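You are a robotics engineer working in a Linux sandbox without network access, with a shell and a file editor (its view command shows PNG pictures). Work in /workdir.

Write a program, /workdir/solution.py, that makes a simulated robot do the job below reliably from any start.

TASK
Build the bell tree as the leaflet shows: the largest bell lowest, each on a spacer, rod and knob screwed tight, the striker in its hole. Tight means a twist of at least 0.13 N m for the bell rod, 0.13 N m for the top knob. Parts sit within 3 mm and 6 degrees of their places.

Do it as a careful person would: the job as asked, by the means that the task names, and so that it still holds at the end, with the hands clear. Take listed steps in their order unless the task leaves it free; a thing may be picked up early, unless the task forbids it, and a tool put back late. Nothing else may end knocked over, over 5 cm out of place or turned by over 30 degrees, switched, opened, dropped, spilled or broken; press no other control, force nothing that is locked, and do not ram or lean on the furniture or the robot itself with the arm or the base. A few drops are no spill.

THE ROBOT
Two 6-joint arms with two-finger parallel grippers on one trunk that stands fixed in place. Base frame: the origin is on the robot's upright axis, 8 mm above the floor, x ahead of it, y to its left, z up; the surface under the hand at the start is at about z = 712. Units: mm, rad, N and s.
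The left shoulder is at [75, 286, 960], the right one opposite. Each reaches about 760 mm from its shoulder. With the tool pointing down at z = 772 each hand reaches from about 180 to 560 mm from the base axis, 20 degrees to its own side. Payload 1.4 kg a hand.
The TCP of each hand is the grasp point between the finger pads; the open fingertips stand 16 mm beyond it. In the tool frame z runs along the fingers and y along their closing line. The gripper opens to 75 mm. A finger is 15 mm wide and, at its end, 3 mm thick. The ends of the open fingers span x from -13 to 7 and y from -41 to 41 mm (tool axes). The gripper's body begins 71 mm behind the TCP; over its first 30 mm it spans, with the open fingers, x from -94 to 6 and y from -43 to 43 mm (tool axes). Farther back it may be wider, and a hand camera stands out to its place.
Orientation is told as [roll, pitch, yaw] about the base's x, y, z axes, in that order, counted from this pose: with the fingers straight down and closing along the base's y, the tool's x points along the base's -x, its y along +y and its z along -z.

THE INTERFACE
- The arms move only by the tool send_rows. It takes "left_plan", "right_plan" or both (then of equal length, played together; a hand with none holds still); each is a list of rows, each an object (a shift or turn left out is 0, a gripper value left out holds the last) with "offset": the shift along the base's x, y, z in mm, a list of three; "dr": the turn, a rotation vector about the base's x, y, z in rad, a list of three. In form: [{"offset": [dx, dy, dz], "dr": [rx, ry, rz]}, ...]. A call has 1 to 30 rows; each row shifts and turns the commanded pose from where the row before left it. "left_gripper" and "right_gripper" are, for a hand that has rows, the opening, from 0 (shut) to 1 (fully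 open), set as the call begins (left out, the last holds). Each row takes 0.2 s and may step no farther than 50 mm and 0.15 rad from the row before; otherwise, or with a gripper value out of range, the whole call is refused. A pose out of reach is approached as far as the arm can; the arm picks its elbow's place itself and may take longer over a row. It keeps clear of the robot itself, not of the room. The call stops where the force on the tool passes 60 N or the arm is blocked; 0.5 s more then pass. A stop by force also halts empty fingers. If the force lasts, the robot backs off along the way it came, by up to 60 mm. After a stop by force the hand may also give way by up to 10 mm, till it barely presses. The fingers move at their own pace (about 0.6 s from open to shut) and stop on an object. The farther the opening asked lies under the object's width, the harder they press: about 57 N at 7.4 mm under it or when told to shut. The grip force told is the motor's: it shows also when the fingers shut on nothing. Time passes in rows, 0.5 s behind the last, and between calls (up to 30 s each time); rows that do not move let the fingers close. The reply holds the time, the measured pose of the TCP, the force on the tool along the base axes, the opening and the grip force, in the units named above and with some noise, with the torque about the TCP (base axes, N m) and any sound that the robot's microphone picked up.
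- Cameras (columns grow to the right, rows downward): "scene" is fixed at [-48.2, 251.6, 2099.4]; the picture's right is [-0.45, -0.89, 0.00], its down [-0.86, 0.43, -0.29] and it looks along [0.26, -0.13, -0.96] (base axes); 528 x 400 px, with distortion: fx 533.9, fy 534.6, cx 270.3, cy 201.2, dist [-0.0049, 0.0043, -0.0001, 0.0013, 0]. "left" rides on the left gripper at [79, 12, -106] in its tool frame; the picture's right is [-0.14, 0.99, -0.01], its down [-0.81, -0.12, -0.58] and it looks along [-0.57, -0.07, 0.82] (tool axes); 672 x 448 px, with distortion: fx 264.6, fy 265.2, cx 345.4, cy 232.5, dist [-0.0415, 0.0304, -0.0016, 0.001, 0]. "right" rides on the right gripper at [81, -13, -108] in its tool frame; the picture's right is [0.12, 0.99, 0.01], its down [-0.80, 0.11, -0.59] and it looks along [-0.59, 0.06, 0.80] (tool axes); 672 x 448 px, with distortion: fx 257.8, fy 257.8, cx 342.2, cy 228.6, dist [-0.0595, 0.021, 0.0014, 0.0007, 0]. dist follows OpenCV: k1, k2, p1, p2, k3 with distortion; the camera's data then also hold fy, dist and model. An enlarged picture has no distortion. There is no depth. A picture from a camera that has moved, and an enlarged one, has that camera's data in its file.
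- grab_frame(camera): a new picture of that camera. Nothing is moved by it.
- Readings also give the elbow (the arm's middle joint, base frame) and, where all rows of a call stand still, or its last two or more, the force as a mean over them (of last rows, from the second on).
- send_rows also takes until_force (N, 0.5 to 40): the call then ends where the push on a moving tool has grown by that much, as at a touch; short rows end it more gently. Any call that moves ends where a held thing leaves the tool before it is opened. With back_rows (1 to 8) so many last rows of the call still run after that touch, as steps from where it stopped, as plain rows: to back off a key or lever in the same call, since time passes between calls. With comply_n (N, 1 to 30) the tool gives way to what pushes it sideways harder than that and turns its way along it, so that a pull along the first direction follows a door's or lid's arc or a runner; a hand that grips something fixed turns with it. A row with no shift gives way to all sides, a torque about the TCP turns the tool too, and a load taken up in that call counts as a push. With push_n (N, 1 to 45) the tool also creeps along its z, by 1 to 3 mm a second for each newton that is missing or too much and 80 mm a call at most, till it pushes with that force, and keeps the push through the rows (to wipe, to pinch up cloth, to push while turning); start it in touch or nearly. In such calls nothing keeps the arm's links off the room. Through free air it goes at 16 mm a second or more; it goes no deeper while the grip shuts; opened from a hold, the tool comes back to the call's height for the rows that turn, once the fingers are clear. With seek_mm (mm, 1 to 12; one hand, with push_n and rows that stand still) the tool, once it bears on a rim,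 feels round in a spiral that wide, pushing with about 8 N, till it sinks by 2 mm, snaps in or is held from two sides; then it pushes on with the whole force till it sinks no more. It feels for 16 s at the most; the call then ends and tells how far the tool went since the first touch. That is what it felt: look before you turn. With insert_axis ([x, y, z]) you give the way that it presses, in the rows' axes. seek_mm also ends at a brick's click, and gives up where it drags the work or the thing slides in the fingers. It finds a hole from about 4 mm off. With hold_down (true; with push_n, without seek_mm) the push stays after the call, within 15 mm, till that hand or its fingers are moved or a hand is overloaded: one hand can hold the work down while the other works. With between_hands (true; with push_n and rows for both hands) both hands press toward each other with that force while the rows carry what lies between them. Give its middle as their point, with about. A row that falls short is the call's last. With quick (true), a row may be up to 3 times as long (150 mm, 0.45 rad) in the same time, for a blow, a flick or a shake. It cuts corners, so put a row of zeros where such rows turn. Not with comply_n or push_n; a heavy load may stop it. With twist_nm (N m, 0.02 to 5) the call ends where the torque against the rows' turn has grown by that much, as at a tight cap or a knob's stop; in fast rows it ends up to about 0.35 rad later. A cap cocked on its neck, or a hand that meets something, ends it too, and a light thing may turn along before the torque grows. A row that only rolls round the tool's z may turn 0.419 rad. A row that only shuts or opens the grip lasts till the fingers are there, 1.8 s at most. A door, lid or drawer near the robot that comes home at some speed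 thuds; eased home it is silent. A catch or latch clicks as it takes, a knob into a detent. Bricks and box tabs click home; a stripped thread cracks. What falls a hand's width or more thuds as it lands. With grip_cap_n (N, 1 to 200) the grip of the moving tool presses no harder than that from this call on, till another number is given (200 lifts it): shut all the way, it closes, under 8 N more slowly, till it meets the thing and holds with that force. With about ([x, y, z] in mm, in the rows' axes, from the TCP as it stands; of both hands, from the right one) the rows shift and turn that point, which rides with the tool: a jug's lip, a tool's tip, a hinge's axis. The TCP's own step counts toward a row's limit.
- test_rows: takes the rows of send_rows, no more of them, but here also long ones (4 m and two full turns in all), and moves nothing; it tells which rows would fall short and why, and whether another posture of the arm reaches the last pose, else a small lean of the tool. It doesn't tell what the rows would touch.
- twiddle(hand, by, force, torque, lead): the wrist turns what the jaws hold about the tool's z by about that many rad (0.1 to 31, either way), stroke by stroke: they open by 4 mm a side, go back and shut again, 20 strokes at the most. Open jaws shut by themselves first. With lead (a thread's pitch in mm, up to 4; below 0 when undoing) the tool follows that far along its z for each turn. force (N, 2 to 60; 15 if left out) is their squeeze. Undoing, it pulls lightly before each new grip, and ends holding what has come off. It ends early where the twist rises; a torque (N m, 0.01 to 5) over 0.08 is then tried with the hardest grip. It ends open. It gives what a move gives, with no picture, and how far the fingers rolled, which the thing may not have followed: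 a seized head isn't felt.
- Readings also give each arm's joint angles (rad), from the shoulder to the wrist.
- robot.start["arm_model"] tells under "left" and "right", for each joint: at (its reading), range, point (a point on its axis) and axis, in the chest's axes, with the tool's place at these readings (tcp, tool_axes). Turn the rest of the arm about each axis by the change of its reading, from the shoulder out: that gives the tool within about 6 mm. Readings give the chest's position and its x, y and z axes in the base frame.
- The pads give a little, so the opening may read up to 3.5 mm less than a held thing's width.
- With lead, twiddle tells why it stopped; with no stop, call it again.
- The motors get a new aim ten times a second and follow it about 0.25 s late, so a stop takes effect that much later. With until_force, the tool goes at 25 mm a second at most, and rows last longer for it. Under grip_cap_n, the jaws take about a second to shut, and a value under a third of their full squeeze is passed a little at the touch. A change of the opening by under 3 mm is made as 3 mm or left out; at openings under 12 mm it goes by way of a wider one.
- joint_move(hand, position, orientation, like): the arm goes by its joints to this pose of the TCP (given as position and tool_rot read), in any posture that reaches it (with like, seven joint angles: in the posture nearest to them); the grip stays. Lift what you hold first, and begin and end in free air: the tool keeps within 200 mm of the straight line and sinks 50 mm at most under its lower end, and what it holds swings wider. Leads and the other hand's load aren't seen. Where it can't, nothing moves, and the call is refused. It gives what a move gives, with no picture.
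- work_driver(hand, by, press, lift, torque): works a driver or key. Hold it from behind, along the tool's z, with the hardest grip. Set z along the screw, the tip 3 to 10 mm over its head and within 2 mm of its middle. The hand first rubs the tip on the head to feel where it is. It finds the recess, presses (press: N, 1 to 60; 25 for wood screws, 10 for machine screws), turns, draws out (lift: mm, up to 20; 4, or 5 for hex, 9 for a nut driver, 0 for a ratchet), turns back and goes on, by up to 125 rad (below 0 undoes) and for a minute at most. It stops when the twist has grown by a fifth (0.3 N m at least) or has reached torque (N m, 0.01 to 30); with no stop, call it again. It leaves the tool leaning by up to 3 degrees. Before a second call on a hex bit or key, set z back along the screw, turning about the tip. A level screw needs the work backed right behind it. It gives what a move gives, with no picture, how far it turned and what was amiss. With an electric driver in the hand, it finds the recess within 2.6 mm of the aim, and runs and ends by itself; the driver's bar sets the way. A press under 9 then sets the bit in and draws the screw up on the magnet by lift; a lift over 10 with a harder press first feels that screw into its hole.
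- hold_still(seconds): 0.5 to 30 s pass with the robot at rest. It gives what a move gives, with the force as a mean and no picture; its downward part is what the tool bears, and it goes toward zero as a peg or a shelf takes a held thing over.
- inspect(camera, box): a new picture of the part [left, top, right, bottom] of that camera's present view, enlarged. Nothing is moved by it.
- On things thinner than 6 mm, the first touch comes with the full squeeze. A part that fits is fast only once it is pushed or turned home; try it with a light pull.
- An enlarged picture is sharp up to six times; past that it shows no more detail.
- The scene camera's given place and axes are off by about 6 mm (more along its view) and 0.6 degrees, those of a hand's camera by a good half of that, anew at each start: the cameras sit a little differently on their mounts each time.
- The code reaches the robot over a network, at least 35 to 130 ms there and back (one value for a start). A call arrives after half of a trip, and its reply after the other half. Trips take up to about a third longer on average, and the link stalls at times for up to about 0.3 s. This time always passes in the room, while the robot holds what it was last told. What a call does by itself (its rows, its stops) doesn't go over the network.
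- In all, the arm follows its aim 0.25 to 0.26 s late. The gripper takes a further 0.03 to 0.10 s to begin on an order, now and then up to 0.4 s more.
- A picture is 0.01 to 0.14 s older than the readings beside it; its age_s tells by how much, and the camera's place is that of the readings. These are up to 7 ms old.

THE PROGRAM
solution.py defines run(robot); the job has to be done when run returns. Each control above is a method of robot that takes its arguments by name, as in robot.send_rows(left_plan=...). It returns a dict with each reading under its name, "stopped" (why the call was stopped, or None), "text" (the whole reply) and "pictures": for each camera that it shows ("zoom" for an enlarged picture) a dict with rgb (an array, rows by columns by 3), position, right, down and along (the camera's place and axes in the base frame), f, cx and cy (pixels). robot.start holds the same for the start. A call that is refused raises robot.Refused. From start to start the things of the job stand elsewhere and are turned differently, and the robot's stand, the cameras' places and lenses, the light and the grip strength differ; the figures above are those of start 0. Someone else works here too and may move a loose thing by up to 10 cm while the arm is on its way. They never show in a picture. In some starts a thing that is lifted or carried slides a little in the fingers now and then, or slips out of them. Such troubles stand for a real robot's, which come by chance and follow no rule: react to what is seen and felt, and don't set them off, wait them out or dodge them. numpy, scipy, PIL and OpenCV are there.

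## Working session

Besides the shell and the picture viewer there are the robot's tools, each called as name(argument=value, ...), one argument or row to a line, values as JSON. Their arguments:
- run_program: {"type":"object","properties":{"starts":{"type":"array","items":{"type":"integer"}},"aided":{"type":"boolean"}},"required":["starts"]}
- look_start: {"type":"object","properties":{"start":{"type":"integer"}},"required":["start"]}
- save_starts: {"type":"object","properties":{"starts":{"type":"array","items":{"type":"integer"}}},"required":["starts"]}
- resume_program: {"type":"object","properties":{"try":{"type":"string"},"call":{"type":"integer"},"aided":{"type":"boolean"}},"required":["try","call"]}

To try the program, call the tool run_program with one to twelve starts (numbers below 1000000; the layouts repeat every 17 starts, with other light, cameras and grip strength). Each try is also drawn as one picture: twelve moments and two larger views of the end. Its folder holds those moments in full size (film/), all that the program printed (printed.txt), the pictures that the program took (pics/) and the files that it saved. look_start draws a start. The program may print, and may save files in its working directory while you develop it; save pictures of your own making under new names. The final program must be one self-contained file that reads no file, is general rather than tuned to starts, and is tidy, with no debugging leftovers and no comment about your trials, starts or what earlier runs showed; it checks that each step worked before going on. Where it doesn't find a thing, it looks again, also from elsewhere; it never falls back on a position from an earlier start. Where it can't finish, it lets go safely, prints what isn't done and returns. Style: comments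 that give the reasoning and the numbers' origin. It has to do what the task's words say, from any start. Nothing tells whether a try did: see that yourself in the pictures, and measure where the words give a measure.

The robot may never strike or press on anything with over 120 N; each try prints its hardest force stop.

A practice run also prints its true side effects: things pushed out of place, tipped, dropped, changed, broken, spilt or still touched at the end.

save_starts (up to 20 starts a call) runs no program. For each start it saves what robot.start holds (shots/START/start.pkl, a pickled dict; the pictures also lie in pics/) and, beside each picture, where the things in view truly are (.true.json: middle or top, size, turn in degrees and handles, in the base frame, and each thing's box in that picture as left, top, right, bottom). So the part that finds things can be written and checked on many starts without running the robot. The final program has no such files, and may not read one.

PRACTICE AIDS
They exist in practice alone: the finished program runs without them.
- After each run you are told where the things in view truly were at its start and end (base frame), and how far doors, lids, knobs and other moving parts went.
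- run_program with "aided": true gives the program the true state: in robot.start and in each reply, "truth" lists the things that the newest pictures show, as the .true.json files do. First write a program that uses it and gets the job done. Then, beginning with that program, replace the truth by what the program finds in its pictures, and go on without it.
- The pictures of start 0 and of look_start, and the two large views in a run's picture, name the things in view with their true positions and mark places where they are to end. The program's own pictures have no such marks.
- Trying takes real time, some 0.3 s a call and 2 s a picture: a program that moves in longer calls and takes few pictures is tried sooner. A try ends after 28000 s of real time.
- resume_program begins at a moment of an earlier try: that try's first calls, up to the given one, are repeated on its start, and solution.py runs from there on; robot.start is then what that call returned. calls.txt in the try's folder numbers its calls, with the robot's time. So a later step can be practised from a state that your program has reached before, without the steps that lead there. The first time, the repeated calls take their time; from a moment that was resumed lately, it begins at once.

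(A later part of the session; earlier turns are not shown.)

```bash
cd /workdir; grep -v "^ *$\|held\|== state" runs/050*/printed.txt | cut -c1-170
```

```text
Trying again: no hand can get at the red bell.
SURVEY ['red be 0.85 [744.7, 433.2, 6.3] 179.9'] [] []
#312 grip red be 0.85 [744.7, 433.2, 737.2] 179.9 left merit 0.5 tilt 125 open 70
#330 put red be 0.00 [379.3, 384.4, 730.9] 0.0
#330 grip red be 0.00 [379.3, 384.4, 730.9] 0.0 left merit 4.7 tilt 45 open 70
  look False red be 0.00 [379.3, 384.4, 730.9] 0.0 f3
Trying again: the red bell is no longer where it was.
SURVEY ['red be 0.88 [347.4, 378.3, 19.0] 179.9'] [] []
#403 grip red be 0.88 [347.4, 378.3, 749.8] 179.9 left merit 3.6 tilt 125 open 70
#421 put red be 0.00 [408.4, 325.2, 730.9] 0.0
#421 grip red be 0.00 [408.4, 325.2, 730.9] 0.0 left merit 4.7 tilt 45 open 70
  look False red be 0.00 [408.4, 325.2, 730.9] 0.0 f6
Trying again: the red bell is no longer where it was.
SURVEY ['red be 0.88 [353.4, 321.7, 19.1] 179.7'] [] []
#493 grip red be 0.88 [353.4, 321.7, 749.9] 179.7 left merit 3.3 tilt 135 open 70
#508 put red be 0.00 [509.4, 285.5, 730.9] 0.0
#508 grip red be 0.00 [509.4, 285.5, 730.9] 0.0 left merit 4.7 tilt 50 open 70
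  look False red be 0.00 [509.4, 285.5, 730.9] 0.0 f9
FAILED red bell the red bell is no longer where it was
#512 grip orange 0.90 [265.6, 175.4, 731.1] 0.4 left merit 3.2 tilt 50 open 66
#529 put orange 0.00 [331.3, 173.0, 730.9] 0.0
SURVEY ['red be 0.88 [495.5, 264.1, 18.0] 179.6'] [] []
#597 grip orange 0.88 [337.0, 175.9, 748.5] 179.7 left merit 3.7 tilt 135 open 66
#614 put orange 0.00 [497.3, 355.8, 730.9] 0.0
#614 grip orange 0.00 [497.3, 355.8, 730.9] 0.0 left merit 5.0 tilt 50 open 66
  look False orange 0.00 [497.3, 355.8, 730.9] 0.0 f14
Trying again: the orange bell is no longer where it was.
SURVEY ['orange 0.91 [492.3, 327.9, 17.9] 179.6'] [] []
#685 grip orange 0.91 [492.3, 327.9, 748.8] 179.6 left merit 3.3 tilt 140 open 66
#702 put orange 0.00 [351.3, 404.3, 730.9] 0.0
#702 grip orange 0.00 [351.3, 404.3, 730.9] 0.0 left merit 4.5 tilt 50 open 66
  look False orange 0.00 [351.3, 404.3, 730.9] 0.0 f17
Trying again: the orange bell is no longer where it was.
SURVEY ['spacer 0.85 [576.0, -232.5, -14.8] 0.7'] [] []
#781 grip orange 0.90 [339.6, 403.4, 749.5] 179.7 left merit 3.5 tilt 130 open 66
#800 put orange 0.00 [423.2, 367.7, 730.9] 0.0
#800 grip orange 0.00 [423.2, 367.7, 730.9] 0.0 left merit 4.4 tilt 35 open 66
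  look False orange 0.00 [423.2, 367.7, 730.9] 0.0 f20
Trying again: the orange bell is no longer where it was.
SURVEY ['orange 0.89 [395.7, 338.5, 18.6] 179.7'] [] []
#870 grip orange 0.89 [395.7, 338.5, 749.5] 179.7 left merit 3.5 tilt 140 open 66
#887 put orange 0.00 [397.9, 343.9, 730.9] 0.0
#887 grip orange 0.00 [397.9, 343.9, 730.9] 0.0 left merit 4.6 tilt 50 open 66
  look False orange 0.00 [397.9, 343.9, 730.9] 0.0 f23
FAILED orange bell the orange bell is no longer where it was
#891 grip green  0.90 [275.4, 305.7, 731.3] 0.1 right merit 3.2 tilt 55 open 58
#907 put green  0.00 [320.3, 124.9, 730.9] 0.0
SURVEY ['green  0.86 [305.6, 140.3, 17.9] 179.5'] [] []
#982 grip green  0.86 [305.6, 140.3, 748.7] 179.5 left merit 3.8 tilt 130 open 58
#1001 put green  0.00 [497.9, 362.2, 730.9] 0.0
#1001 grip green  0.00 [497.9, 362.2, 730.9] 0.0 left merit 5.0 tilt 50 open 58
  look False green  0.00 [497.9, 362.2, 730.9] 0.0 f28
Trying again: the green bell is no longer where it was.
SURVEY ['green  0.89 [489.9, 327.9, 18.9] 179.7'] [] []
#1076 grip green  0.89 [489.9, 327.9, 749.8] 179.7 left merit 3.3 tilt 140 open 58
#1091 put green  0.00 [481.8, 432.1, 730.9] 0.0
#1091 grip green  0.00 [481.8, 432.1, 730.9] 0.0 left merit 4.7 tilt 50 open 58
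  look False green  0.00 [481.8, 432.1, 730.9] 0.0 f31
Trying again: the green bell is no longer where it was.
SURVEY ['green  0.86 [469.5, 454.4, 17.9] 179.7'] [] []
#1164 grip green  0.86 [469.5, 454.4, 748.8] 179.7 left merit 3.8 tilt 130 open 58
#1181 put green  0.00 [474.1, 436.9, 730.9] 0.0
#1181 grip green  0.00 [474.1, 436.9, 730.9] 0.0 left merit 4.8 tilt 50 open 58
  look False green  0.00 [474.1, 436.9, 730.9] 0.0 f34
Trying again: the green bell is no longer where it was.
SURVEY ['green  0.88 [474.4, 398.2, 17.8] 179.8'] [] []
#1254 grip green  0.88 [474.4, 398.2, 748.6] 179.8 left merit 3.7 tilt 130 open 58
#1272 put green  0.00 [310.4, 68.7, 730.9] 0.0
#1272 grip green  0.00 [310.4, 68.7, 730.9] 0.0 left merit 4.3 tilt 45 open 58
  look False green  0.00 [310.4, 68.7, 730.9] 0.0 f37
FAILED green bell the green bell is no longer where it was
#1276 grip blue b 0.88 [409.9, 486.0, 731.4] 0.4 left merit 3.6 tilt 50 open 50
#1294 put blue b 0.00 [303.2, 423.0, 730.9] 0.0
SURVEY ['green  0.86 [302.6, 101.3, 17.6] 179.5'] [] []
#1370 grip blue b 0.90 [321.8, 426.9, 750.1] 179.9 left merit 3.8 tilt 130 open 50
#1392 put blue b 0.00 [472.7, 412.9, 730.9] 0.0
#1392 grip blue b 0.00 [472.7, 412.9, 730.9] 0.0 left merit 5.0 tilt 50 open 50
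  look False blue b 0.00 [472.7, 412.9, 730.9] 0.0 f42
Trying again: the blue bell is no longer where it was.
SURVEY ['blue b 0.90 [468.2, 394.3, 17.7] 179.9'] [] []
#1466 grip blue b 0.90 [468.2, 394.3, 748.5] 179.9 left merit 3.7 tilt 130 open 50
#1483 put blue b 0.00 [461.7, 426.2, 730.9] 0.0
#1483 grip blue b 0.00 [461.7, 426.2, 730.9] 0.0 left merit 4.6 tilt 45 open 50
  look False blue b 0.00 [461.7, 426.2, 730.9] 0.0 f45
Trying again: the blue bell is no longer where it was.
SURVEY ['blue b 0.90 [457.7, 401.2, 18.8] 179.8'] [] []
#1556 grip blue b 0.90 [457.7, 401.2, 749.7] 179.8 left merit 3.5 tilt 135 open 50
#1572 put blue b 0.00 [395.0, 222.6, 730.9] 0.0
#1572 grip blue b 0.00 [395.0, 222.6, 730.9] 0.0 left merit 4.7 tilt 45 open 50
  look False blue b 0.00 [395.0, 222.6, 730.9] 0.0 f48
Trying again: the blue bell is no longer where it was.
SURVEY ['blue b 0.88 [370.9, 228.3, 17.2] 179.7'] [] []
#1641 grip blue b 0.88 [370.9, 228.3, 748.1] 179.7 left merit 3.4 tilt 135 open 50
#1659 put blue b 0.00 [463.2, 449.4, 730.9] 0.0
#1659 grip blue b 0.00 [463.2, 449.4, 730.9] 0.0 left merit 4.7 tilt 50 open 50
  look False blue b 0.00 [463.2, 449.4, 730.9] 0.0 f51
FAILED blue bell the blue bell is no longer where it was
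#1663 grip purple 0.88 [615.3, 106.8, 718.5] 0.1 left merit 3.5 tilt 45 open 46
  look True purple 0.68 [615.6, 106.9, 717.8] 0.2 f53
#1680 put purple 0.00 [362.4, 205.5, 730.9] 0.0
SURVEY ['purple 0.83 [386.5, 202.8, 18.0] 179.4'] [] []
#1758 grip purple 0.83 [386.5, 202.8, 748.8] 179.4 left merit 3.9 tilt 130 open 46
#1777 put purple 0.00 [493.6, 357.1, 730.9] 0.0
#1777 grip purple 0.00 [493.6, 357.1, 730.9] 0.0 left merit 5.0 tilt 50 open 46
  look False purple 0.00 [493.6, 357.1, 730.9] 0.0 f56
Trying again: the purple bell is no longer where it was.
SURVEY ['purple 0.85 [504.6, 332.9, 17.7] 179.5'] [] []
#1849 grip purple 0.85 [504.6, 332.9, 748.5] 179.5 left merit 3.6 tilt 130 open 46
#1867 put purple 0.00 [393.6, -93.8, 730.9] 0.0
#1867 grip purple 0.00 [393.6, -93.8, 730.9] 0.0 right merit 4.4 tilt 40 open 46
  look False purple 0.00 [393.6, -93.8, 730.9] 0.0 f59
Trying again: the purple bell is no longer where it was.
SURVEY ['purple 0.85 [418.0, -83.3, 17.2] 179.6'] [] []
#1942 grip purple 0.85 [418.0, -83.3, 748.1] 179.6 right merit 3.2 tilt 130 open 46
#1958 put purple 0.00 [449.1, -156.0, 730.9] 0.0
#1958 grip purple 0.00 [449.1, -156.0, 730.9] 0.0 right merit 4.8 tilt 50 open 46
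  look False purple 0.00 [449.1, -156.0, 730.9] 0.0 f62
Trying again: the purple bell is no longer where it was.
SURVEY ['purple 0.86 [453.8, -180.8, 15.2] 179.4'] [] []
#2032 grip purple 0.86 [453.8, -180.8, 746.1] 179.4 right merit 2.0 tilt 135 open 46
#2050 put purple 0.00 [476.1, -310.9, 730.9] 0.0
#2050 grip purple 0.00 [476.1, -310.9, 730.9] 0.0 right merit 4.6 tilt 55 open 46
  look False purple 0.00 [476.1, -310.9, 730.9] 0.0 f65
FAILED purple bell the purple bell is no longer where it was
#2054 grip knob 0.81 [346.7, 4.3, 729.4] 0.3 left merit 3.5 tilt 40 open 37
#2072 put knob 0.00 [340.6, 449.3, 730.9] 0.0
SURVEY ['knob 0.67 [328.8, 440.2, 11.1] 87.5'] [] []
#2146 grip knob 0.67 [328.8, 440.2, 742.0] 87.5 left merit 4.6 tilt 62 open 37
  look True knob 0.61 [326.7, 439.4, 747.7] 87.4 f68
OK knob
#2169 put knob 0.00 [365.4, -140.5, 743.5] 90.0
#2176 striker True strike 0.76 [512.1, -230.6, 728.2] 5.2 f70
#2176 grip strike 0.76 [512.1, -230.6, 728.2] 5.2 right merit 4.9 tilt 30 open 26
#2192 put strike 0.00 [466.2, -178.0, 737.8] 90.0
#2254 striker True strike 0.69 [472.7, -171.1, 736.1] 89.1 f73
SURVEY ['knob 0.76 [369.6, -142.6, 11.2] 90.4'] [] []
#2262 striker True strike 0.71 [473.6, -171.6, 735.4] 89.2 f74
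#2262 grip strike 0.71 [473.6, -171.6, 735.4] 89.2 right merit 3.4 tilt 59 open 26
    l 0.85 0.77 [ 1.2 -0.3 17.8] 0.5    r 0.80 0.77 [ 1.7  1.8 17.2] 0.5 f80
   aligned [ 0.4   0.56 18.44] top [ 0.96  1.54 -2.41]
   wiggle 0.35 [ 0.06  0.1  -3.11]
   in [ 0.06  0.1  -5.11]
 0.1 0.5 =0.2#2317 stood strike 0.77 [456.2, -6.6, 734.4] 0.2 f83
OK striker
```

```bash
cd /workdir && wc -l src/*.py && cat src/h_hands.py
```

```text
   162 src/a_geom.py
    77 src/b_view.py
   207 src/c_calib.py
   349 src/d_shape.py
   178 src/e_survey.py
   285 src/f_arm.py
   269 src/g_find.py
   344 src/h_hands.py
   293 src/i_build.py
  2164 total


# ------------------------------------------------------ gripping and carrying

PAD = np.array([0.0, 0.0, 8.0])     # the middle of the pads' flat ends, which is put on a part's axis
FINGERTIP_CORNERS = box_corners((FINGER_FRONT, FINGER_SECTIONS[0][1]), [0], [FINGER_SECTIONS[0][0]])
YAWS = np.radians(np.arange(-180, 180, 7.5))
TILTS = np.radians(np.arange(-60, 81, 5))
LOW_TILTS = np.radians((-22, 42))   # tilted much farther, the fingers' backs or the camera meet a level ground
SIDE_ON = np.radians(62)            # tilted this far, a rod through the pads passes by the gripper's body
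APPROACH = 50.0
HOVER = 13.0                        # at this height a held thing and its target are still apart in the pictures
GRIP = 30.0                         # N; with it the pads slip on a nut at about 0.4 N m, which spares the thread
LIGHT_GRIP, HINGE_GRIP = 1.0, 4.0   # these just bear the striker and a bell, and let them turn between the pads
HARDEST_GRIP = 100.0
USELESS = -9.0                      # the merit of a grasp or posture that will not do

Grasp = collections.namedtuple("Grasp", "merit arm way rotation opening", defaults=[None] * 4)


class Lost(Trouble):
    """A thing is not where or what it was taken to be."""

    def __init__(self, thing, finding):
        super().__init__(f"the {thing.shape.name} {finding}")
        self.thing = thing


def grasp_pose(thing, rotation):
    """Tool poses, turned like this, with the pads on a thing's sides and the fingertips just off the ground."""
    side_on = angle(rotation[..., 2], -thing.axis) > SIDE_ON
    level = {ROD: np.where(side_on, 75, thing.height - 35), STRIKER: 100 * thing.scale}.get(thing.shape, 10)
    tool = pose(rotation, thing.foot + np.multiply.outer(level, thing.axis) - rotation @ PAD)
    # Only the lower 9 mm of a bell are upright, so there the fingers have to go right down.
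    # A standing spacer is taken high, so that its foot shows under the fingers.
    spare = max(1.5, thing.width(UP) / 2 - 5.5) if thing.lying else {SPACER: 6.0, KNOB: 4.0}.get(thing.shape, 1.5)
    low = (apply(tool, FINGERTIP_CORNERS) @ thing.upward).min(-1) - thing.lowest(thing.upward)
    return shifted(tool, np.multiply.outer(np.maximum(spare - low, 0), thing.upward))


def lifted(tool, by):
    """Raise a hand as steeply as it can without moving along its closing line."""
    return shifted(tool, by * unit(UP - tool[..., :3, 1] * tool[..., 2:3, 1]))


def slant_of(load):
    """The tilt of a hand that holds this load upright."""
    return np.arctan2(-load.axis[0], -load.axis[2])


def rolling_down(load):
    """What a hand cannot tilt far enough for is set down on its edge, and rolled flat with the pads as a hinge.
    Gives its poses in the fingers stage by stage, and the turn from one to the next."""
    tilt = slant_of(load) % np.pi - np.pi / 2 if load.shape is STRIKER else slant_of(load)
    may_lie = load.shape is ROD or (load.lying and load.shape in (SPACER, KNOB))
    whole = 0 if may_lie else np.clip(tilt, *LOW_TILTS) - tilt
    turns, step = np.linspace(0, whole, int(abs(whole) / 0.1) + 2, retstep=True)
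    return [load.carried(turned(pose(), [0, by, 0], PAD if load.slender else load.middle)) for by in turns], step


def rolling_way(stages, step, tool):
    """Tool poses that roll a load through these stages and end in this one: like a wheel's hub, the hinge
    advances by its height times the turn."""
    heights = np.array([apply(tool, PAD)[2] - stage.carried(tool).lowest(UP) for stage in stages])
    to_go = step * (heights.sum() - heights.cumsum())
    return shifted(tool, np.outer(heights - heights[-1], UP) - np.outer(to_go, np.cross(tool[:3, 1], UP)))


def carry_pose(load, goal, rotation):
    """Tool poses, turned as nearly as can be like this, that bring a held thing to its goal."""
    now = rotation @ load.axis
    rotation = turn(unit(np.cross(now, goal.axis)) * angle(now, goal.axis)[..., None]) @ rotation
    return pose(rotation, goal.foot - rotation @ load.foot)


def ease(joints, room):
    """How good a posture is: up to 1 for room in the joints, less with the wrist far from straight."""
    return np.where(room > 0.06, np.minimum(room / 0.2, 1) - 0.15 * np.abs(joints[..., 4:]).sum(-1), -np.inf)


class Handling(Workshop):
    """Takes parts and brings them somewhere."""

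    second_try = False      # whether the present step has failed before

    def plan_carry(self, arm, load, goals):
        """The best tool rotation with which to take a held thing through these goals, and its merit."""
        rotations = turn(YAWS[:, None] * goals[0].axis) @ turn_onto(load.axis, goals[0].axis)
        joints, room = arm.reachable(np.array([carry_pose(load, goal, rotations) for goal in goals]))
        merit = ease(joints, room).min(0) - 5 * np.abs(rotations[:, 2, 1])      # the closing line should be level
        best = None, USELESS
        for k in np.argsort(-merit):
            if merit[k] > best[1]:
                gap = arm.elbow_room(joints[:, k], load.width() + 10, self.tree[:1] + [self.stud]).min()
                total = merit[k] - 0.25 * max((10 if load.shape is STRIKER else 6) - gap, 0)    # the tree rocks at a touch
                if gap > 3 and total > best[1]:
                    best = rotations[k], total
        return best

    def plan_grasp(self, thing, goals=(), best_tilt=0.4):
        """The grasp that serves best both to take a thing and to bring it to its goals, if there is any."""
        def for_room(gap):
            return np.interp(gap, (0, 5, 10), (0, 3, 3 + thing.slender))

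        best = Grasp(USELESS)
        turned_round = Thing(thing.shape, thing.top, -thing.axis, thing.scale)
        ways = [thing, turned_round] if thing.shape is SPACER and thing.lying else [thing]
        # From all sides a standing thing lies alike in the fingers; a lying one is taken by its sides or its ends.
        sides = np.arctan2(*thing.axis[1::-1]) + np.pi / 2 * np.arange(4)[:, None] if thing.lying else [YAWS]
        for (far, arm), way, yaws, tilt in itertools.product(enumerate(self.arms_by_nearness(thing.foot)), ways, sides, TILTS):
            tools = grasp_pose(way, turn_onto(UP, way.upward) @ tool_rotation(yaws, tilt))
            load = way.carried(inverse(tools[0]))
            slant = slant_of(load) if goals else tilt
            # The hand's camera has to see the held thing's foot, and what is under it.
            if load.width() > FULL_OPENING - 12 or (goals and (abs(load.axis[1]) > 0.7 or not 0.1 < slant < 1.8)):
                continue
            joints, room = arm.reachable(np.array([lifted(tools, up) for up in (4, 25, APPROACH)]))
            merit = ease(joints, room).min(0) - 0.6 * far - 1.5 * abs(slant - best_tilt)
            if self.second_try:     # so as not to fail in the same way again
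                merit -= 0.7 * arm.random.random() + 0.4 * arm.random.random(len(yaws))
            if goals and merit.max() + 1 + for_room(np.inf) > best.merit:
                rotation, gain = self.plan_carry(arm, load, goals)
                merit += -np.inf if rotation is None else gain
            for spare, price in ((12, 0), (7, 0.8)):
                some = np.nonzero(merit + for_room(np.inf) - price > best.merit)[0]
                if len(some):
                    opening = load.width() + spare
                    gap = arm.elbow_room(joints[:, some].reshape(-1, 6), opening, [thing]).reshape(3, -1).min(0)
                    total = np.where(gap > 1 - 1.5 * self.second_try, merit[some] - price + for_room(gap), USELESS)
                    if total.max() > best.merit:
                        best = Grasp(total.max(), arm, way, tools[some[total.argmax()], :3, :3], opening)
        return best if best.arm else None

    def behind_beam(self, arm, tool, thing):
        """Close to the robot, its beam comes between the hand's camera and the fingertips."""
        sight = np.linspace(arm.outlook(tool).place, thing.middle, 40)
        return (self.room.beam.distance(sight) < np.linspace(2, thing.radius + 4, 40)).any()

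    def look_at(self, arm, thing):
        """Correct a thing's pose by one enlarged picture, from where the hand is."""
        pivot = np.clip((apply(arm.tool, PAD) - thing.foot) @ thing.axis, 10, thing.height - 9)
        view = arm.zoom([thing.at(max(pivot - 80, 0)), thing.at(pivot + 10)], thing.radius + 8)
        lean = 0.1 if thing.lying else {ROD: 0.004, SPACER: 0.004}.get(thing.shape, 0.02)
        return self.locate(thing, [view], 9, lean, pivot)

    def grip(self, thing, grasp, force=GRIP):
        """Close the fingers on a thing, looking at it again at each stage of the way down."""
        _, arm, way, rotation, opening = grasp
        thing.foot, thing.axis, width = way.foot, way.axis, way.width(rotation[:, 1])
        rise = APPROACH * (3 if thing.shape is ROD and not thing.lying else 1)
        above = lifted(grasp_pose(thing, rotation), rise)
        hidden = self.behind_beam(arm, above, thing)
        there = hidden and self.locate(thing, self.close_ups([(thing.at(10), thing.radius)], arm=arm)[0], 9, 0.1)
        self.use(arm).travel(above, opening)
        if not (there if hidden else self.look_at(arm, thing)):
            raise Lost(thing, "is no longer where it was")
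        if rise > APPROACH:
            arm.line(lifted(grasp_pose(thing, rotation), APPROACH))
            self.look_at(arm, thing)
        tool = grasp_pose(thing, rotation)
        arm.line(lifted(tool, 24))
        arm.settle(lifted(tool, 24), (opening - width) / 4, 8, PAD)
        arm.line(tool, 6)
        if not self.behind_beam(arm, tool, thing):
            self.look_at(arm, thing)        # from so low it may not show well; then the fingers tell if it is there
        arm.settle(grasp_pose(thing, rotation), 2, 1.2 if thing.shape in BELLS or thing.lying else 2.2, PAD)
        arm.send([arm.aim] * (4 if force > 8 else 10), 0, grip_cap_n=force)     # a light grip closes slowly
        closed = arm.opening
        if not -3.5 < closed - width < 1.5:
            self.let_go(arm, rise, opening)
            raise Lost(thing, f"is {width:.1f} mm wide, but the fingers closed to {closed:.1f} mm")
        return arm

    def pick(self, thing, grasp):
        arm = self.grip(thing, grasp)
        self.room.things.remove(thing)
        load = thing.carried(inverse(arm.tool))
        centred = [1, abs(load.axis[1]) > 0.7, 1]       # the pads centre what they take by its sides
        arm.load = Thing(load.shape, load.foot * centred, load.axis * centred, load.scale)
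        arm.line(lifted(arm.tool, APPROACH), 10)
        arm.trim = joint_angles(arm.hand, arm.aim) - arm.joints
        return arm

    def let_go(self, arm, rise, opening=None):
        """Stop pressing, open the fingers a little and draw them up off the thing."""
        arm.load, arm.trim = None, np.zeros(6)
        arm.send(arm.aims_for(np.array([arm.joints] * 3)), opening or arm.opening + 13)
        arm.line(shifted(arm.tool, rise * UP), 12)

    def free_places(self, arm, load):
        """Poses on the mat, well off all else, in which a hand can put this load down, each with the tool's pose."""
        mat = self.room.mat
        for _ in range(1500):
            spot = apply(mat.frame, [*arm.random.uniform(-1, 1, 2) * (mat.half - 40), 0])
            standing = load.shape in BELLS or (load.shape is not STRIKER and arm.random.random() < 0.3)
            axis = UP if standing else unit([*arm.random.normal(size=2), 0])
            place = Thing(load.shape, spot - load.height / 2 * axis, axis, load.scale)
            place.foot += (mat.top - place.lowest(UP)) * UP
            along = np.linspace(place.foot, place.top, 2 + 8 * load.slender) * [1, 1, 0] + (mat.top + 10) * UP
            if mat.beyond(along).max() < -25 and self.room.distance(along, [mat, self.room.table]).min() > load.radius + 35:
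                rotation, _ = self.plan_carry(arm, load, [place.carried(pose(place=up * UP)) for up in (APPROACH, 8)])
                if rotation is not None and abs(rotation[2, 1]) < 0.2:
                    yield place, carry_pose(load, place, rotation)

    def put_down(self, arm, goals=(), best_tilt=0.4):
        """Put the load down at a free place: of some, the one from which it is best taken on to its goals."""
        def merit(choice):
            grasp = self.plan_grasp(choice[0], goals, best_tilt)
            return grasp.merit if grasp else USELESS

        stages, step = rolling_down(arm.load)
        choices = list(itertools.islice(self.free_places(arm, stages[-1]), 40 if goals else 5))
        if not choices:
            raise Trouble(f"there is no free place for the {arm.load.shape.name}")
        place, tool = max(choices, key=merit)
        way = shifted(rolling_way(stages, step, tool), -4 * UP)     # the soft arm presses with about a newton a millimetre
        self.use(arm).travel(shifted(way[0], APPROACH * UP))
        arm.line(shifted(way[0], 12 * UP), 8)
        arm.settle(shifted(way[0], 12 * UP), 2, 2, PAD)
        arm.line(way[0], 3)
        arm.send(arm.aims_for(arm.model.read_joints(way)), 0, grip_cap_n=HINGE_GRIP)
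        self.room.things.append(place)
        self.let_go(arm, APPROACH + max(0, (place.top - tool[:3, 3])[2]))

    def side_view(self, arm, points, other_eye, slopes, distances):
        """A pose from which a hand's camera sees these points from its own side, across the other one's view."""
        def across(toward):
            level = unit(toward * [1, 1, 0])
            return (np.abs(level @ unit((other_eye - points[0]) * [1, 1, 0])) < 0.6) & (arm.side * level[..., 1] > 0.3)

        return arm.viewpoint(points, slopes, distances, across)

    def sight_load(self, arm, view, mouth):
        """The held thing as a picture shows it. It may have slid or turned in the fingers, which is noted."""
        expected = arm.load.carried(arm.tool)
        for reach, lean, enough in ((8, 0.04, GOOD_MATCH if view.hand == arm.hand else FAIR_MATCH), (16, 0.2, GOOD_MATCH)):
            held = self.fit(expected, [view], reach, lean, mouth)
            if held.match > enough:
                if held.slender:        # a thin shaft tells nothing of depth, only the plane that it lies in
                    ray, across = unit([held.foot - view.place, np.cross(held.axis, held.foot - view.place)])
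                    held.foot += ray * (ray @ (expected.foot - held.foot))
                    held.axis = unit(expected.axis - across * (across @ expected.axis))
                grip = apply(arm.tool, PAD)
                # The other camera tells its direction well, but its place only as well as the two arms agree.
                now = held if view.hand == arm.hand else expected.carried(turned(pose(), np.cross(expected.axis, held.axis), grip))
                arm.load = now.carried(inverse(arm.tool))
                return held
        return None

    def sight_gap(self, arm, camera, target, mouth):
        """The way from a target's top to the held thing's mouth as one camera sees it, with its covariance."""
        # The rod's bright tip hardly shows against the wall; a part that sits close under it serves as a mark too.
        marks = [target] + [part for part in self.tree[1:][-1:] if norm(part.top - target.top) < 45]
        view = camera.zoom([marks[-1].top - 15 * UP, apply(arm.tool, arm.load.at(22))], max(arm.load.radius, 12) + 6)
        held = self.sight_load(arm, view, mouth)
        if held is None:
            return None
        for mark in marks:
            seen = self.fit(mark, [view], 8, 0.004, mark.height, [held])
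            if seen.match > FAIR_MATCH:
                depth = 0.015 * (seen.top - view.place)     # told by size alone, so to a percent or two
                return (held.at(mouth) - seen.top + mark.top - target.top,
                        held.doubt + seen.doubt + np.outer(depth, depth) + 0.15 ** 2 * np.eye(3))
        return None

    def hold_at(self, arm, point, mouth):
        """The tool pose, turned as now, that holds the load upright with its mouth at a point."""
        return carry_pose(arm.load, arm.load.upright(point - mouth * UP), arm.tool[:3, :3])

    def bring(self, arm, point, mouth, within):
        tool = self.hold_at(arm, point, mouth)
        arm.line(tool, 7)
        arm.settle(tool, within, 2.5, arm.load.at(mouth))

    def align(self, arm, target, mouth, within):
        """Bring the held thing's mouth (a height on its axis) over a target's top, and give that top's place as
        this arm reckons. Each camera shows both at once, so what is left of the arms' errors drops out."""
        top, doubt = target.top, 4.0 ** 2 * np.eye(3)
        for _ in range(5):
            self.bring(arm, top + (mouth + HOVER) * UP, mouth, within)
            gaps = [gap for gap in [self.sight_gap(arm, camera, target, mouth) for camera in (arm.other, arm)] if gap]
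            held = arm.load.carried(arm.tool)
            gaps.append((held.at(mouth) - top, doubt + 0.8 ** 2 * np.eye(3)))       # a move adds the joints' play
            doubt = inverse(sum(inverse(own) for _, own in gaps))
            gap = doubt @ sum(inverse(own) @ gap for gap, own in gaps)
            top = held.at(mouth) - gap
            if len(gaps) > 1 and norm(gap[:2]) < 2.5 * within and angle(held.axis, UP) < 0.03:
                break
        if np.trace(doubt[:2, :2]) > 4.0 ** 2:
            raise Trouble(f"neither camera shows the {arm.load.shape.name} over the {target.shape.name}")
        return top

    def insert(self, arm, target, mouth, depth, within=0.7, sways=(0.5, 1.2, 2.0)):
        """Lower the held thing onto or into a target, till its mouth is this deep; gives the target's top."""
        for _ in range(6):
            top = self.align(arm, target, mouth, within)
            self.bring(arm, top + 4.5 * UP, mouth, within)
            arm.line(self.hold_at(arm, top - (2 * depth + 2.5) * UP, mouth), 3)
            # If it rests on the rim: press lightly, and push it round in growing circles till it slips in.
            for sway in (*sways, None):
                if apply(arm.tool, arm.load.at(mouth))[2] < top[2] - depth:
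                    return top
                if sway:
                    self.wiggle(arm, self.hold_at(arm, top - 2 * UP, mouth), arm.load.at(mouth), sway)
            arm.line(self.hold_at(arm, top + (mouth + HOVER + 6) * UP, mouth), 6)
        raise Trouble(f"the {arm.load.shape.name} does not go onto the {target.shape.name}")

    def wiggle(self, arm, tool, point, sway):
        share = np.r_[np.linspace(0.4, 1, 14), 0, 0]
        around = 0.9 * np.arange(len(share))
        forces = np.column_stack([sway * share * np.cos(around), sway * share * np.sin(around), np.full(len(share), -1.5)])
        joints = arm.model.read_joints(tool)
        arm.send(arm.aims_for(joints + arm.lead(joints, point, forces)))

    def holding(self):
        return next((arm for arm in self.arms if arm.load is not None), None)

    def take_one(self, goals, best_tilt):
        """Of like things the one nearest to the robot goes first, since that clears the way to the others.
        One that lies awkwardly is first put where it can be taken better."""
        shape = goals[0].shape
        for _ in range(4):
            things = sorted(self.loose_things(shape), key=lambda thing: (thing.lying, thing.foot[0]))
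            for wanted, thing in itertools.product((goals, ()), things):
                # Upside down it is taken with the hand well tilted, so that tilting back begins to turn it over.
                grasp = self.plan_grasp(thing, wanted, best_tilt if wanted else 0.9 if thing.axis[2] < -0.6 else 0.2)
                if grasp and wanted:
                    return self.pick(thing, grasp)
                if grasp:
                    self.put_down(self.pick(thing, grasp), goals, best_tilt)
                    break
            else:
                break
        raise Trouble(f"no hand can get at the {shape.name}" if things else f"no {shape.name} has been found")

    def fetch(self, shape, target, last, best_tilt):
        """Take a loose thing and hold it upright over a target, in a posture that also brings its foot to `last`."""
        goals = [Thing(shape, foot, UP, self.scale) for foot in (target.top + 40 * UP, last + 4 * UP)]
        arm = self.holding() or self.take_one(goals, best_tilt)
        rotation, _ = self.plan_carry(arm, arm.load, goals)
        if rotation is None:
            raise Trouble(f"the {shape.name} cannot be brought to its place as it lies in the fingers")
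        self.use(arm).travel(carry_pose(arm.load, goals[0], rotation))
        return arm
```

```bash
cd /workdir && cat src/i_build.py; cat dev/e15.py; cat dev/_cfg.py; cat tools/build.sh; cat tools/res.sh
```

```text
# ---------------------------------------------------------- building the tree

PITCH = 1.25            # of both threads (M8)
TIGHT = 0.22            # N m as read: the 0.13 asked for, and twice the scatter of the reading on top
BELL_MOUTH = 14.5       # a bell's bore begins this high above its rim; there it rests on its spacer
ROD_FOOT = 22.0         # the height of the rod's foot, on which the first spacer rests
HOLE_DEPTH = 20.0
NUT_START = 1.8         # a nut that is on its thread sinks 3.5 mm before any turn; half of that tells that it is on
FINGER_DEPTH = 66.0     # from the pads to the gripper's body
UPRIGHT = np.radians(1.3)   # leaning less than this, the striker's middle is within 3 mm of its hole's axis
SWING = np.linspace(-1.3, 1.3, 53)      # angles through which a hand may swing round a thread


class Builder(Handling):
    """The steps of the leaflet. Each may be called again after a trouble, and goes on from how things are then."""

    ready = False

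    def get_ready(self):
        """Survey the table, and choose for each hand a place to rest from which it has the whole tree in view."""
        self.first_survey()
        points = self.stud.foot + np.outer([0, 230], UP)
        for arm in self.arms:
            self.park(self.use(arm))
            posts = (self.side_view(arm, points, ARM_FOOT[arm.other.hand], (1.0, 1.4), (far - 60, far))
                     for far in range(560, 380, -20))
            arm.rest = next((post for post in posts if post is not None), arm.rest)
        self.ready = True

    def mounted(self, thing):
        self.tree.append(thing)
        self.room.things = [other for other in self.room.things if not other.same_as(thing)] + [thing]

    def distrust(self, lost):
        lost.match, self.tree = 0.0, [thing for thing in self.tree if thing is not lost]

    def is_there(self, thing, views):
        return bool(views) and self.fit(thing, views, 6, 0.03).match > FAIR_MATCH

    def confirm(self, thing, arm):
        """Check that a picture shows a part at its place; if the first doesn't, it is looked at from elsewhere."""
        if not (self.is_there(thing, [arm.zoom(thing.at(10), 35)]) or self.is_there(thing, self.side_views(thing))):
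            raise Lost(thing, "is not seen at its place")

    def found_in_place(self, thing):
        """A part that slipped out of the fingers over its place may have got there by itself."""
        return self.second_try and self.holding() is None and self.is_there(thing, self.side_views(thing))

    def side_views(self, thing):
        return self.close_ups([(thing.at(10), 20)], slopes=(0.9, 1.35))[0]

    # Screwing. The wrist cannot point straight down out here, so the tilted hand swings round the thread's axis.

    def free_swing(self, arm, tool, centre, opening, gap):
        """The angles between which a hand is free to swing from this pose round an upright through `centre`."""
        joints, room = arm.reachable(np.array([turned(tool, a * UP, centre) for a in SWING]))
        blocked = (room < 0.1) | (arm.elbow_room(joints, opening, self.tree + [self.stud]) < gap)
        return (SWING[blocked & (SWING < 0.01)].max(initial=SWING[0]) + 0.05,
                SWING[blocked & (SWING > -0.01)].min(initial=SWING[-1]) - 0.05)

    def stroke(self, arm, tool, centre, start, end, opening, **options):
        """Set the fingers, then swing. Gives the twist that is read against a clockwise turn."""
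        angles = np.r_[[start] * 3, np.linspace(start, end, int(abs(end - start) / 0.138) + 2)[1:], end]
        arm.send(arm.aims_for(arm.model.read_joints(np.array([turned(tool, a * UP, centre) for a in angles]))), opening, **options)
        return (arm.moment + np.cross(arm.tool[:3, 3] - centre, arm.force) / 1000)[2]

    def run_down(self, arm, tool, centre, opening, travel, twist, grip):
        """Screw a nut down by so many mm, stroke by stroke, or till the twist is reached, which is told. The thread
        hardly locks, so the fingers always open before the hand turns back; they end open."""
        low, high = self.free_swing(arm, tool, centre, opening, 1)
        if high - low < 0.25:
            raise OutOfReach("the hand has no room to turn")
        arm.load, arm.trim, start, friction = None, np.zeros(6), 0.0, 0.0
        while travel > 0:
            # If the twist is still missing near the end, the pads are slipping: the last strokes grip harder.
            felt = self.stroke(arm, tool, centre, start, low, 0, grip_cap_n=grip if travel > 1 else 1.5 * grip)
            advance = self.scale * PITCH * (start - low) / (2 * np.pi)
            tool, travel, start = shifted(tool, -advance * UP), travel - advance, high
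            if felt - friction > twist:
                # The reading includes the joints' friction; the stroke's end with open fingers tells that alone.
                self.stroke(arm, tool, centre, low, low + 0.25, opening)
                friction = self.stroke(arm, tool, centre, low + 0.25, low, opening)
                if felt - friction > twist:
                    return True
            self.stroke(arm, tool, centre, low, high, opening)
        return False

    def screw_on(self, shape, target, seat, best_tilt, spare, twist, grip):
        """Set a nut on its thread and screw it down to its seat and so much more, or till the twist is reached."""
        nut = Thing(shape, seat, UP, self.scale)
        if self.found_in_place(nut):
            self.mounted(nut)
            return False
        arm = self.fetch(shape, target, seat, best_tilt)
        self.insert(arm, target, 0, NUT_START)
        centre, opening = apply(arm.tool, arm.load.foot), arm.load.width() + 13
        travel = (target.top - seat)[2] - 2 * NUT_START + spare
        try:
            return self.run_down(arm, self.hold_at(arm, centre - UP, 0), centre, opening, travel, twist, grip)
        except Trouble as trouble:      # the pads may jump off a nut as it comes tight; it is then gripped anew
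            print(f"While screwing on the {shape.name}, {trouble}")
            return False
        finally:
            self.mounted(nut)
            self.leave_nut(arm, opening)

    def leave_nut(self, arm, opening):
        """Rise, and where the rod is still between the fingers, draw back from it."""
        self.let_go(arm, APPROACH, opening)
        arm.line(shifted(arm.tool, self.step_back(arm.tool)))

    def step_back(self, tool):
        return -40 * unit(tool[:3, 2] * [1, 1, 0]) * (tool[2, 3] < self.tree[0].top[2])

    def tighten(self, nut, level, tilts):
        """Take hold of a nut that is on its thread, at this height on it, and screw it tight."""
        opening, choices = 2 * nut.radius + 12, []
        for arm, tilt, aside in itertools.product(self.arms, np.radians(tilts), (0, -0.4, 0.4, -0.8, 0.8)):
            rotation = tool_rotation(np.arctan2(*(nut.foot - ARM_FOOT[arm.hand])[1::-1]) + aside, tilt)
            tool = pose(rotation, nut.at(level) - rotation @ PAD)
            low, high = self.free_swing(arm, tool, nut.foot, opening, 3)
            choices.append((min(-low, 0.6) + min(high, 0.3) - 0.2 * abs(aside), arm, tool))
        room, arm, tool = max(choices, key=lambda choice: choice[0])
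        if room < 0.1:
            raise Trouble(f"no hand has room to tighten the {nut.shape.name}")
        above = shifted(tool, APPROACH * UP)
        self.use(arm).travel(shifted(above, self.step_back(above)), opening)
        seen = self.fit(nut, [arm.zoom([nut.foot, nut.at(30)], 20)], 9, 0.004)
        if seen.match < FAIR_MATCH:
            self.confirm(nut, arm.other)
            raise Trouble(f"the {arm.hand} camera does not show the {nut.shape.name}")
        try:
            tool = shifted(tool, seen.foot - nut.foot)
            arm.line(shifted(tool, 30 * UP))
            arm.line(tool, 8)
            arm.settle(tool, 1.2, 1.5, PAD)
            if not self.run_down(arm, tool, seen.foot, opening, max((seen.foot - nut.foot)[2], 0) + 3, TIGHT, GRIP):
                raise Trouble(f"the {nut.shape.name} does not come tight")
        finally:
            self.leave_nut(arm, opening)

    # The steps.

    def mount_rod(self):
        if not self.tree:
            self.screw_on(ROD, self.stud, self.stud.foot, SIDE_ON + 0.05, 0.5, 0.12, HARDEST_GRIP)
        # The pads slip on the thin shaft at about the twist asked for, so the foot is gripped for the last bit.
        self.tighten(self.tree[0], 20, (60, 58))

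    def thread_on(self, shape):
        rod, below = self.tree[0], self.tree[-1]
        mouth = self.scale * BELL_MOUTH * (shape in BELLS)
        ring = Thing(shape, (rod.at(self.scale * ROD_FOOT) if below is rod else below.top) - mouth * UP, UP, self.scale)
        if not self.found_in_place(ring):
            deepest = max(ring.foot, rod.top - 100 * UP, key=lambda point: point[2])
            # The more the hand is tilted, the farther the rod's tip can pass between the fingers.
            arm = self.fetch(shape, rod, deepest, np.interp((rod.top - ring.foot)[2], (80, 130), (0.5, 0.85)))
            top = self.insert(arm, rod, mouth, 5)
            tilt = min(angle(arm.load.axis, -UP), SIDE_ON)
            way_down = FINGER_DEPTH / np.cos(tilt) - 8 + (PAD - arm.load.foot) @ arm.load.axis
            with contextlib.suppress(OutOfReach):
                arm.line(self.hold_at(arm, top - min(way_down, (rod.top - deepest)[2]) * UP, 0), 10)
            self.let_go(arm, top[2] + 30 - apply(arm.tool, PAD)[2])
            self.confirm(ring, arm.other)
        self.mounted(ring)

    def mount_knob(self):
        fresh = self.tree[-1].shape is not KNOB
        if not (fresh and self.screw_on(KNOB, self.tree[0], self.tree[-1].top, 0.55, 5, TIGHT, GRIP)):
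            self.tighten(self.tree[-1], 12, (25, 35, 45, 55))
        self.confirm(self.tree[-1], max(self.arms, key=lambda arm: norm(arm.tool[:3, 3] - self.tree[-1].foot)))

    def watch_hole(self, arm):
        """Bring the other hand's camera to where the tree doesn't hide the striker's hole."""
        post = self.side_view(arm.other, self.hole.top + np.outer([0, 55], UP), arm.outlook().place, (0.7, 1.2), (280, 420))
        if post is not None:
            arm.other.travel(post)

    def leans(self, arm, striker, limit):
        views = [camera.zoom([striker.at(20), striker.at(95)], 14) for camera in (arm, arm.other)]
        return self.locate(striker, views, 10, 0.06, 70) and angle(striker.axis, UP) > limit

    def hang_upright(self, arm, striker, rotation):
        """Held lightly, the striker turns between the pads while the hand is shifted till both cameras see it upright.
        It is lifted a little, since a foot that is pressed down would kick it over when the pads come off."""
        arm.send([arm.aim] * 10, 0, grip_cap_n=LIGHT_GRIP)
        height = apply(arm.tool, PAD)[2] + 2.5
        for limit in (0, *[UPRIGHT / 2] * 4):
            if not self.leans(arm, striker, limit):
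                break
            grip = apply(arm.tool, PAD) + (UP - striker.axis) * (height - striker.foot[2])
            tool = pose(rotation, [*grip[:2], height] - rotation @ PAD)
            arm.line(tool, 2)
            arm.settle(tool, 0.6, 1.2, PAD)

    def stand_up(self, arm, striker):
        """The hole lets the striker lean by up to 7 degrees, so it is stood on its flat end. Opening the fingers
        jolts the hand and may tip it, so they open only a little at first, and it is looked at before they leave."""
        arm.load, closing = None, arm.tool[:3, 1]
        rotation = turn_onto(closing, closing * [1, 1, 0]) @ arm.tool[:3, :3]
        for _ in range(6):
            self.hang_upright(arm, striker, rotation)
            arm.send([arm.aim] * 10, striker.width() + 2)
            arm.send([arm.aim] * 10, striker.width() + 12)
            if not self.leans(arm, striker, UPRIGHT):
                break
            arm.line(grasp_pose(striker, rotation), 3)
        self.let_go(arm, 70, striker.width() + 18)

    def hole_floor(self):
        return self.hole.top - self.scale * HOLE_DEPTH * UP

    def seat_striker(self):
        striker = Thing(STRIKER, self.hole_floor(), UP, self.scale)
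        if not (self.second_try and self.holding() is None and self.find_slender(striker)):
            for loose in self.loose_things(STRIKER):
                self.find_slender(loose)
            arm = self.fetch(STRIKER, self.hole, striker.foot, 0.5)
            self.watch_hole(arm)
            top = self.insert(arm, self.hole, 0, 4, 0.4, (0.35, 0.6))
            self.bring(arm, top - (HOLE_DEPTH - 7) * UP, 0, 0.8)
            arm.line(self.hold_at(arm, top - (self.scale * HOLE_DEPTH + 2.5) * UP, 0), 3)
            self.stand_up(arm, striker)
        self.mounted(striker)

    def finish_striker(self):
        if self.tree[-1].shape is not STRIKER:
            self.seat_striker()
        striker = self.tree[-1]
        for _ in range(4):
            striker.foot, striker.axis = self.hole_floor(), UP
            if not self.find_slender(striker) or norm(striker.foot - self.hole_floor()) > 8:
                raise Lost(striker, "is not seen in its hole")
            if angle(striker.axis, UP) < UPRIGHT:
                return
            grasp = self.plan_grasp(striker)
            if grasp:
                self.watch_hole(self.grip(striker, grasp, LIGHT_GRIP))
                self.stand_up(grasp.arm, striker)
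        raise Trouble("the striker leans in its hole")

    def steps(self):
        rings = [(f"the {name}", functools.partial(self.thread_on, shape))
                 for bell in BELLS for name, shape in ((f"{bell.name}'s spacer", SPACER), (bell.name, bell))]
        return [("finding the parts", self.get_ready), ("the rod", self.mount_rod), *rings, ("the knob", self.mount_knob),
                ("the striker", self.finish_striker)]

    def empty_hands(self):
        """Put down what a hand holds, and take both hands out of the way."""
        for arm in self.arms:
            if arm.clearance(arm.joints)[0] < 5:
                with contextlib.suppress(OutOfReach):
                    arm.line(shifted(arm.tool, APPROACH * UP), 10)
            if arm.load is not None:
                self.put_down(arm)
        for arm in sorted(self.arms, key=lambda arm: arm.side * arm.tool[1, 3]):
            self.park(arm)

    def attempt(self, step, tries=6):
        """After a trouble the hands are emptied, the table is looked over afresh, and the step is tried again."""
        for count in range(1, tries + 1):
            try:
                self.second_try = count > 1
                if self.second_try:
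                    self.empty_hands()
                    if self.ready:
                        self.survey_again()
                return step()
            except Trouble as trouble:
                if count == tries:
                    raise
                print(f"Trying again: {trouble}.")
                if isinstance(trouble, Lost):
                    self.distrust(trouble.thing)


def run(robot):
    builder = Builder(robot)
    steps = builder.steps()
    try:
        builder.raise_hands()
        while steps:
            builder.attempt(steps[0][1])
            del steps[0]
        print("The bell tree is built: rod and knob are tight, and the striker stands in its hole.")
    except (Trouble, robot.Refused) as trouble:
        print(f"Giving up: {trouble}. Not done: {', '.join(name for name, _ in steps)}.")
    try:
        builder.empty_hands()
    except (Trouble, robot.Refused) as trouble:
        print(f"The hands could not be cleared: {trouble}.")
def run(robot):
  try:
    w,robot=restore(robot,'049_start110',N); upgrade(w); rod=w.tree[0]; w.second_try=False
    def tr(n): return [(t.get('centre'),t.get('tilt')) for t in robot.truth if n in t['name']][:1]
    _wrap(Workshop,'survey_again',lambda r,w: (print('SURVEY',[show(t,w.room.mat.top) for t in w.room.things[-1:]],[s.name for s in w.missing()],[(s.frame[:2,3].round().tolist(),int(s.half[0])) for s in w.room.unknown]),keep(w)))
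    for shape in (BELLS[0],BELLS[1],BELLS[3],BELLS[5],BELLS[6],KNOB,STRIKER):
        if shape is not BELLS[0]:
            t=w.loose_things(shape)[0]
            if t.slender: w.find_slender(t)
            arm=w.pick(t,w.plan_grasp(t,(),.5 if t.slender else .9)); l=arm.load
            if not t.slender: arm.load=Thing(shape,l.top,-l.axis,l.scale)
            w.put_down(arm); w.survey_again()
        def step():
            arm=w.fetch(shape,rod,rod.top-(5 if shape is KNOB else 60)*UP,.85) if shape is not STRIKER else w.seat_striker()
            print('OK',shape.name)
            if arm: w.put_down(arm)
        try: w.attempt(step,4)
        except Trouble as t:
            print('FAILED',shape.name,t); w.empty_hands()
  except Exception:
    import traceback; print('FAILED',traceback.format_exc()[-900:])
  print(' '*2500)
N=247
#!/bin/bash
cd /workdir; cat src/*.py dev/common.py > core.py
if [ "$1" = final ]; then cat src/*.py > solution.py; elif [ -n "$1" ]; then cat core.py "$@" > solution.py; fi; python3 -m py_compile solution.py core.py
#!/bin/bash
# res.sh RUN N [file with def before(w)]
cd /workdir; printf "RUN,N='$1',$2\ndef before(w): pass\n" > dev/_cfg.py; tools/build.sh dev/_cfg.py $3 dev/res.py
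```

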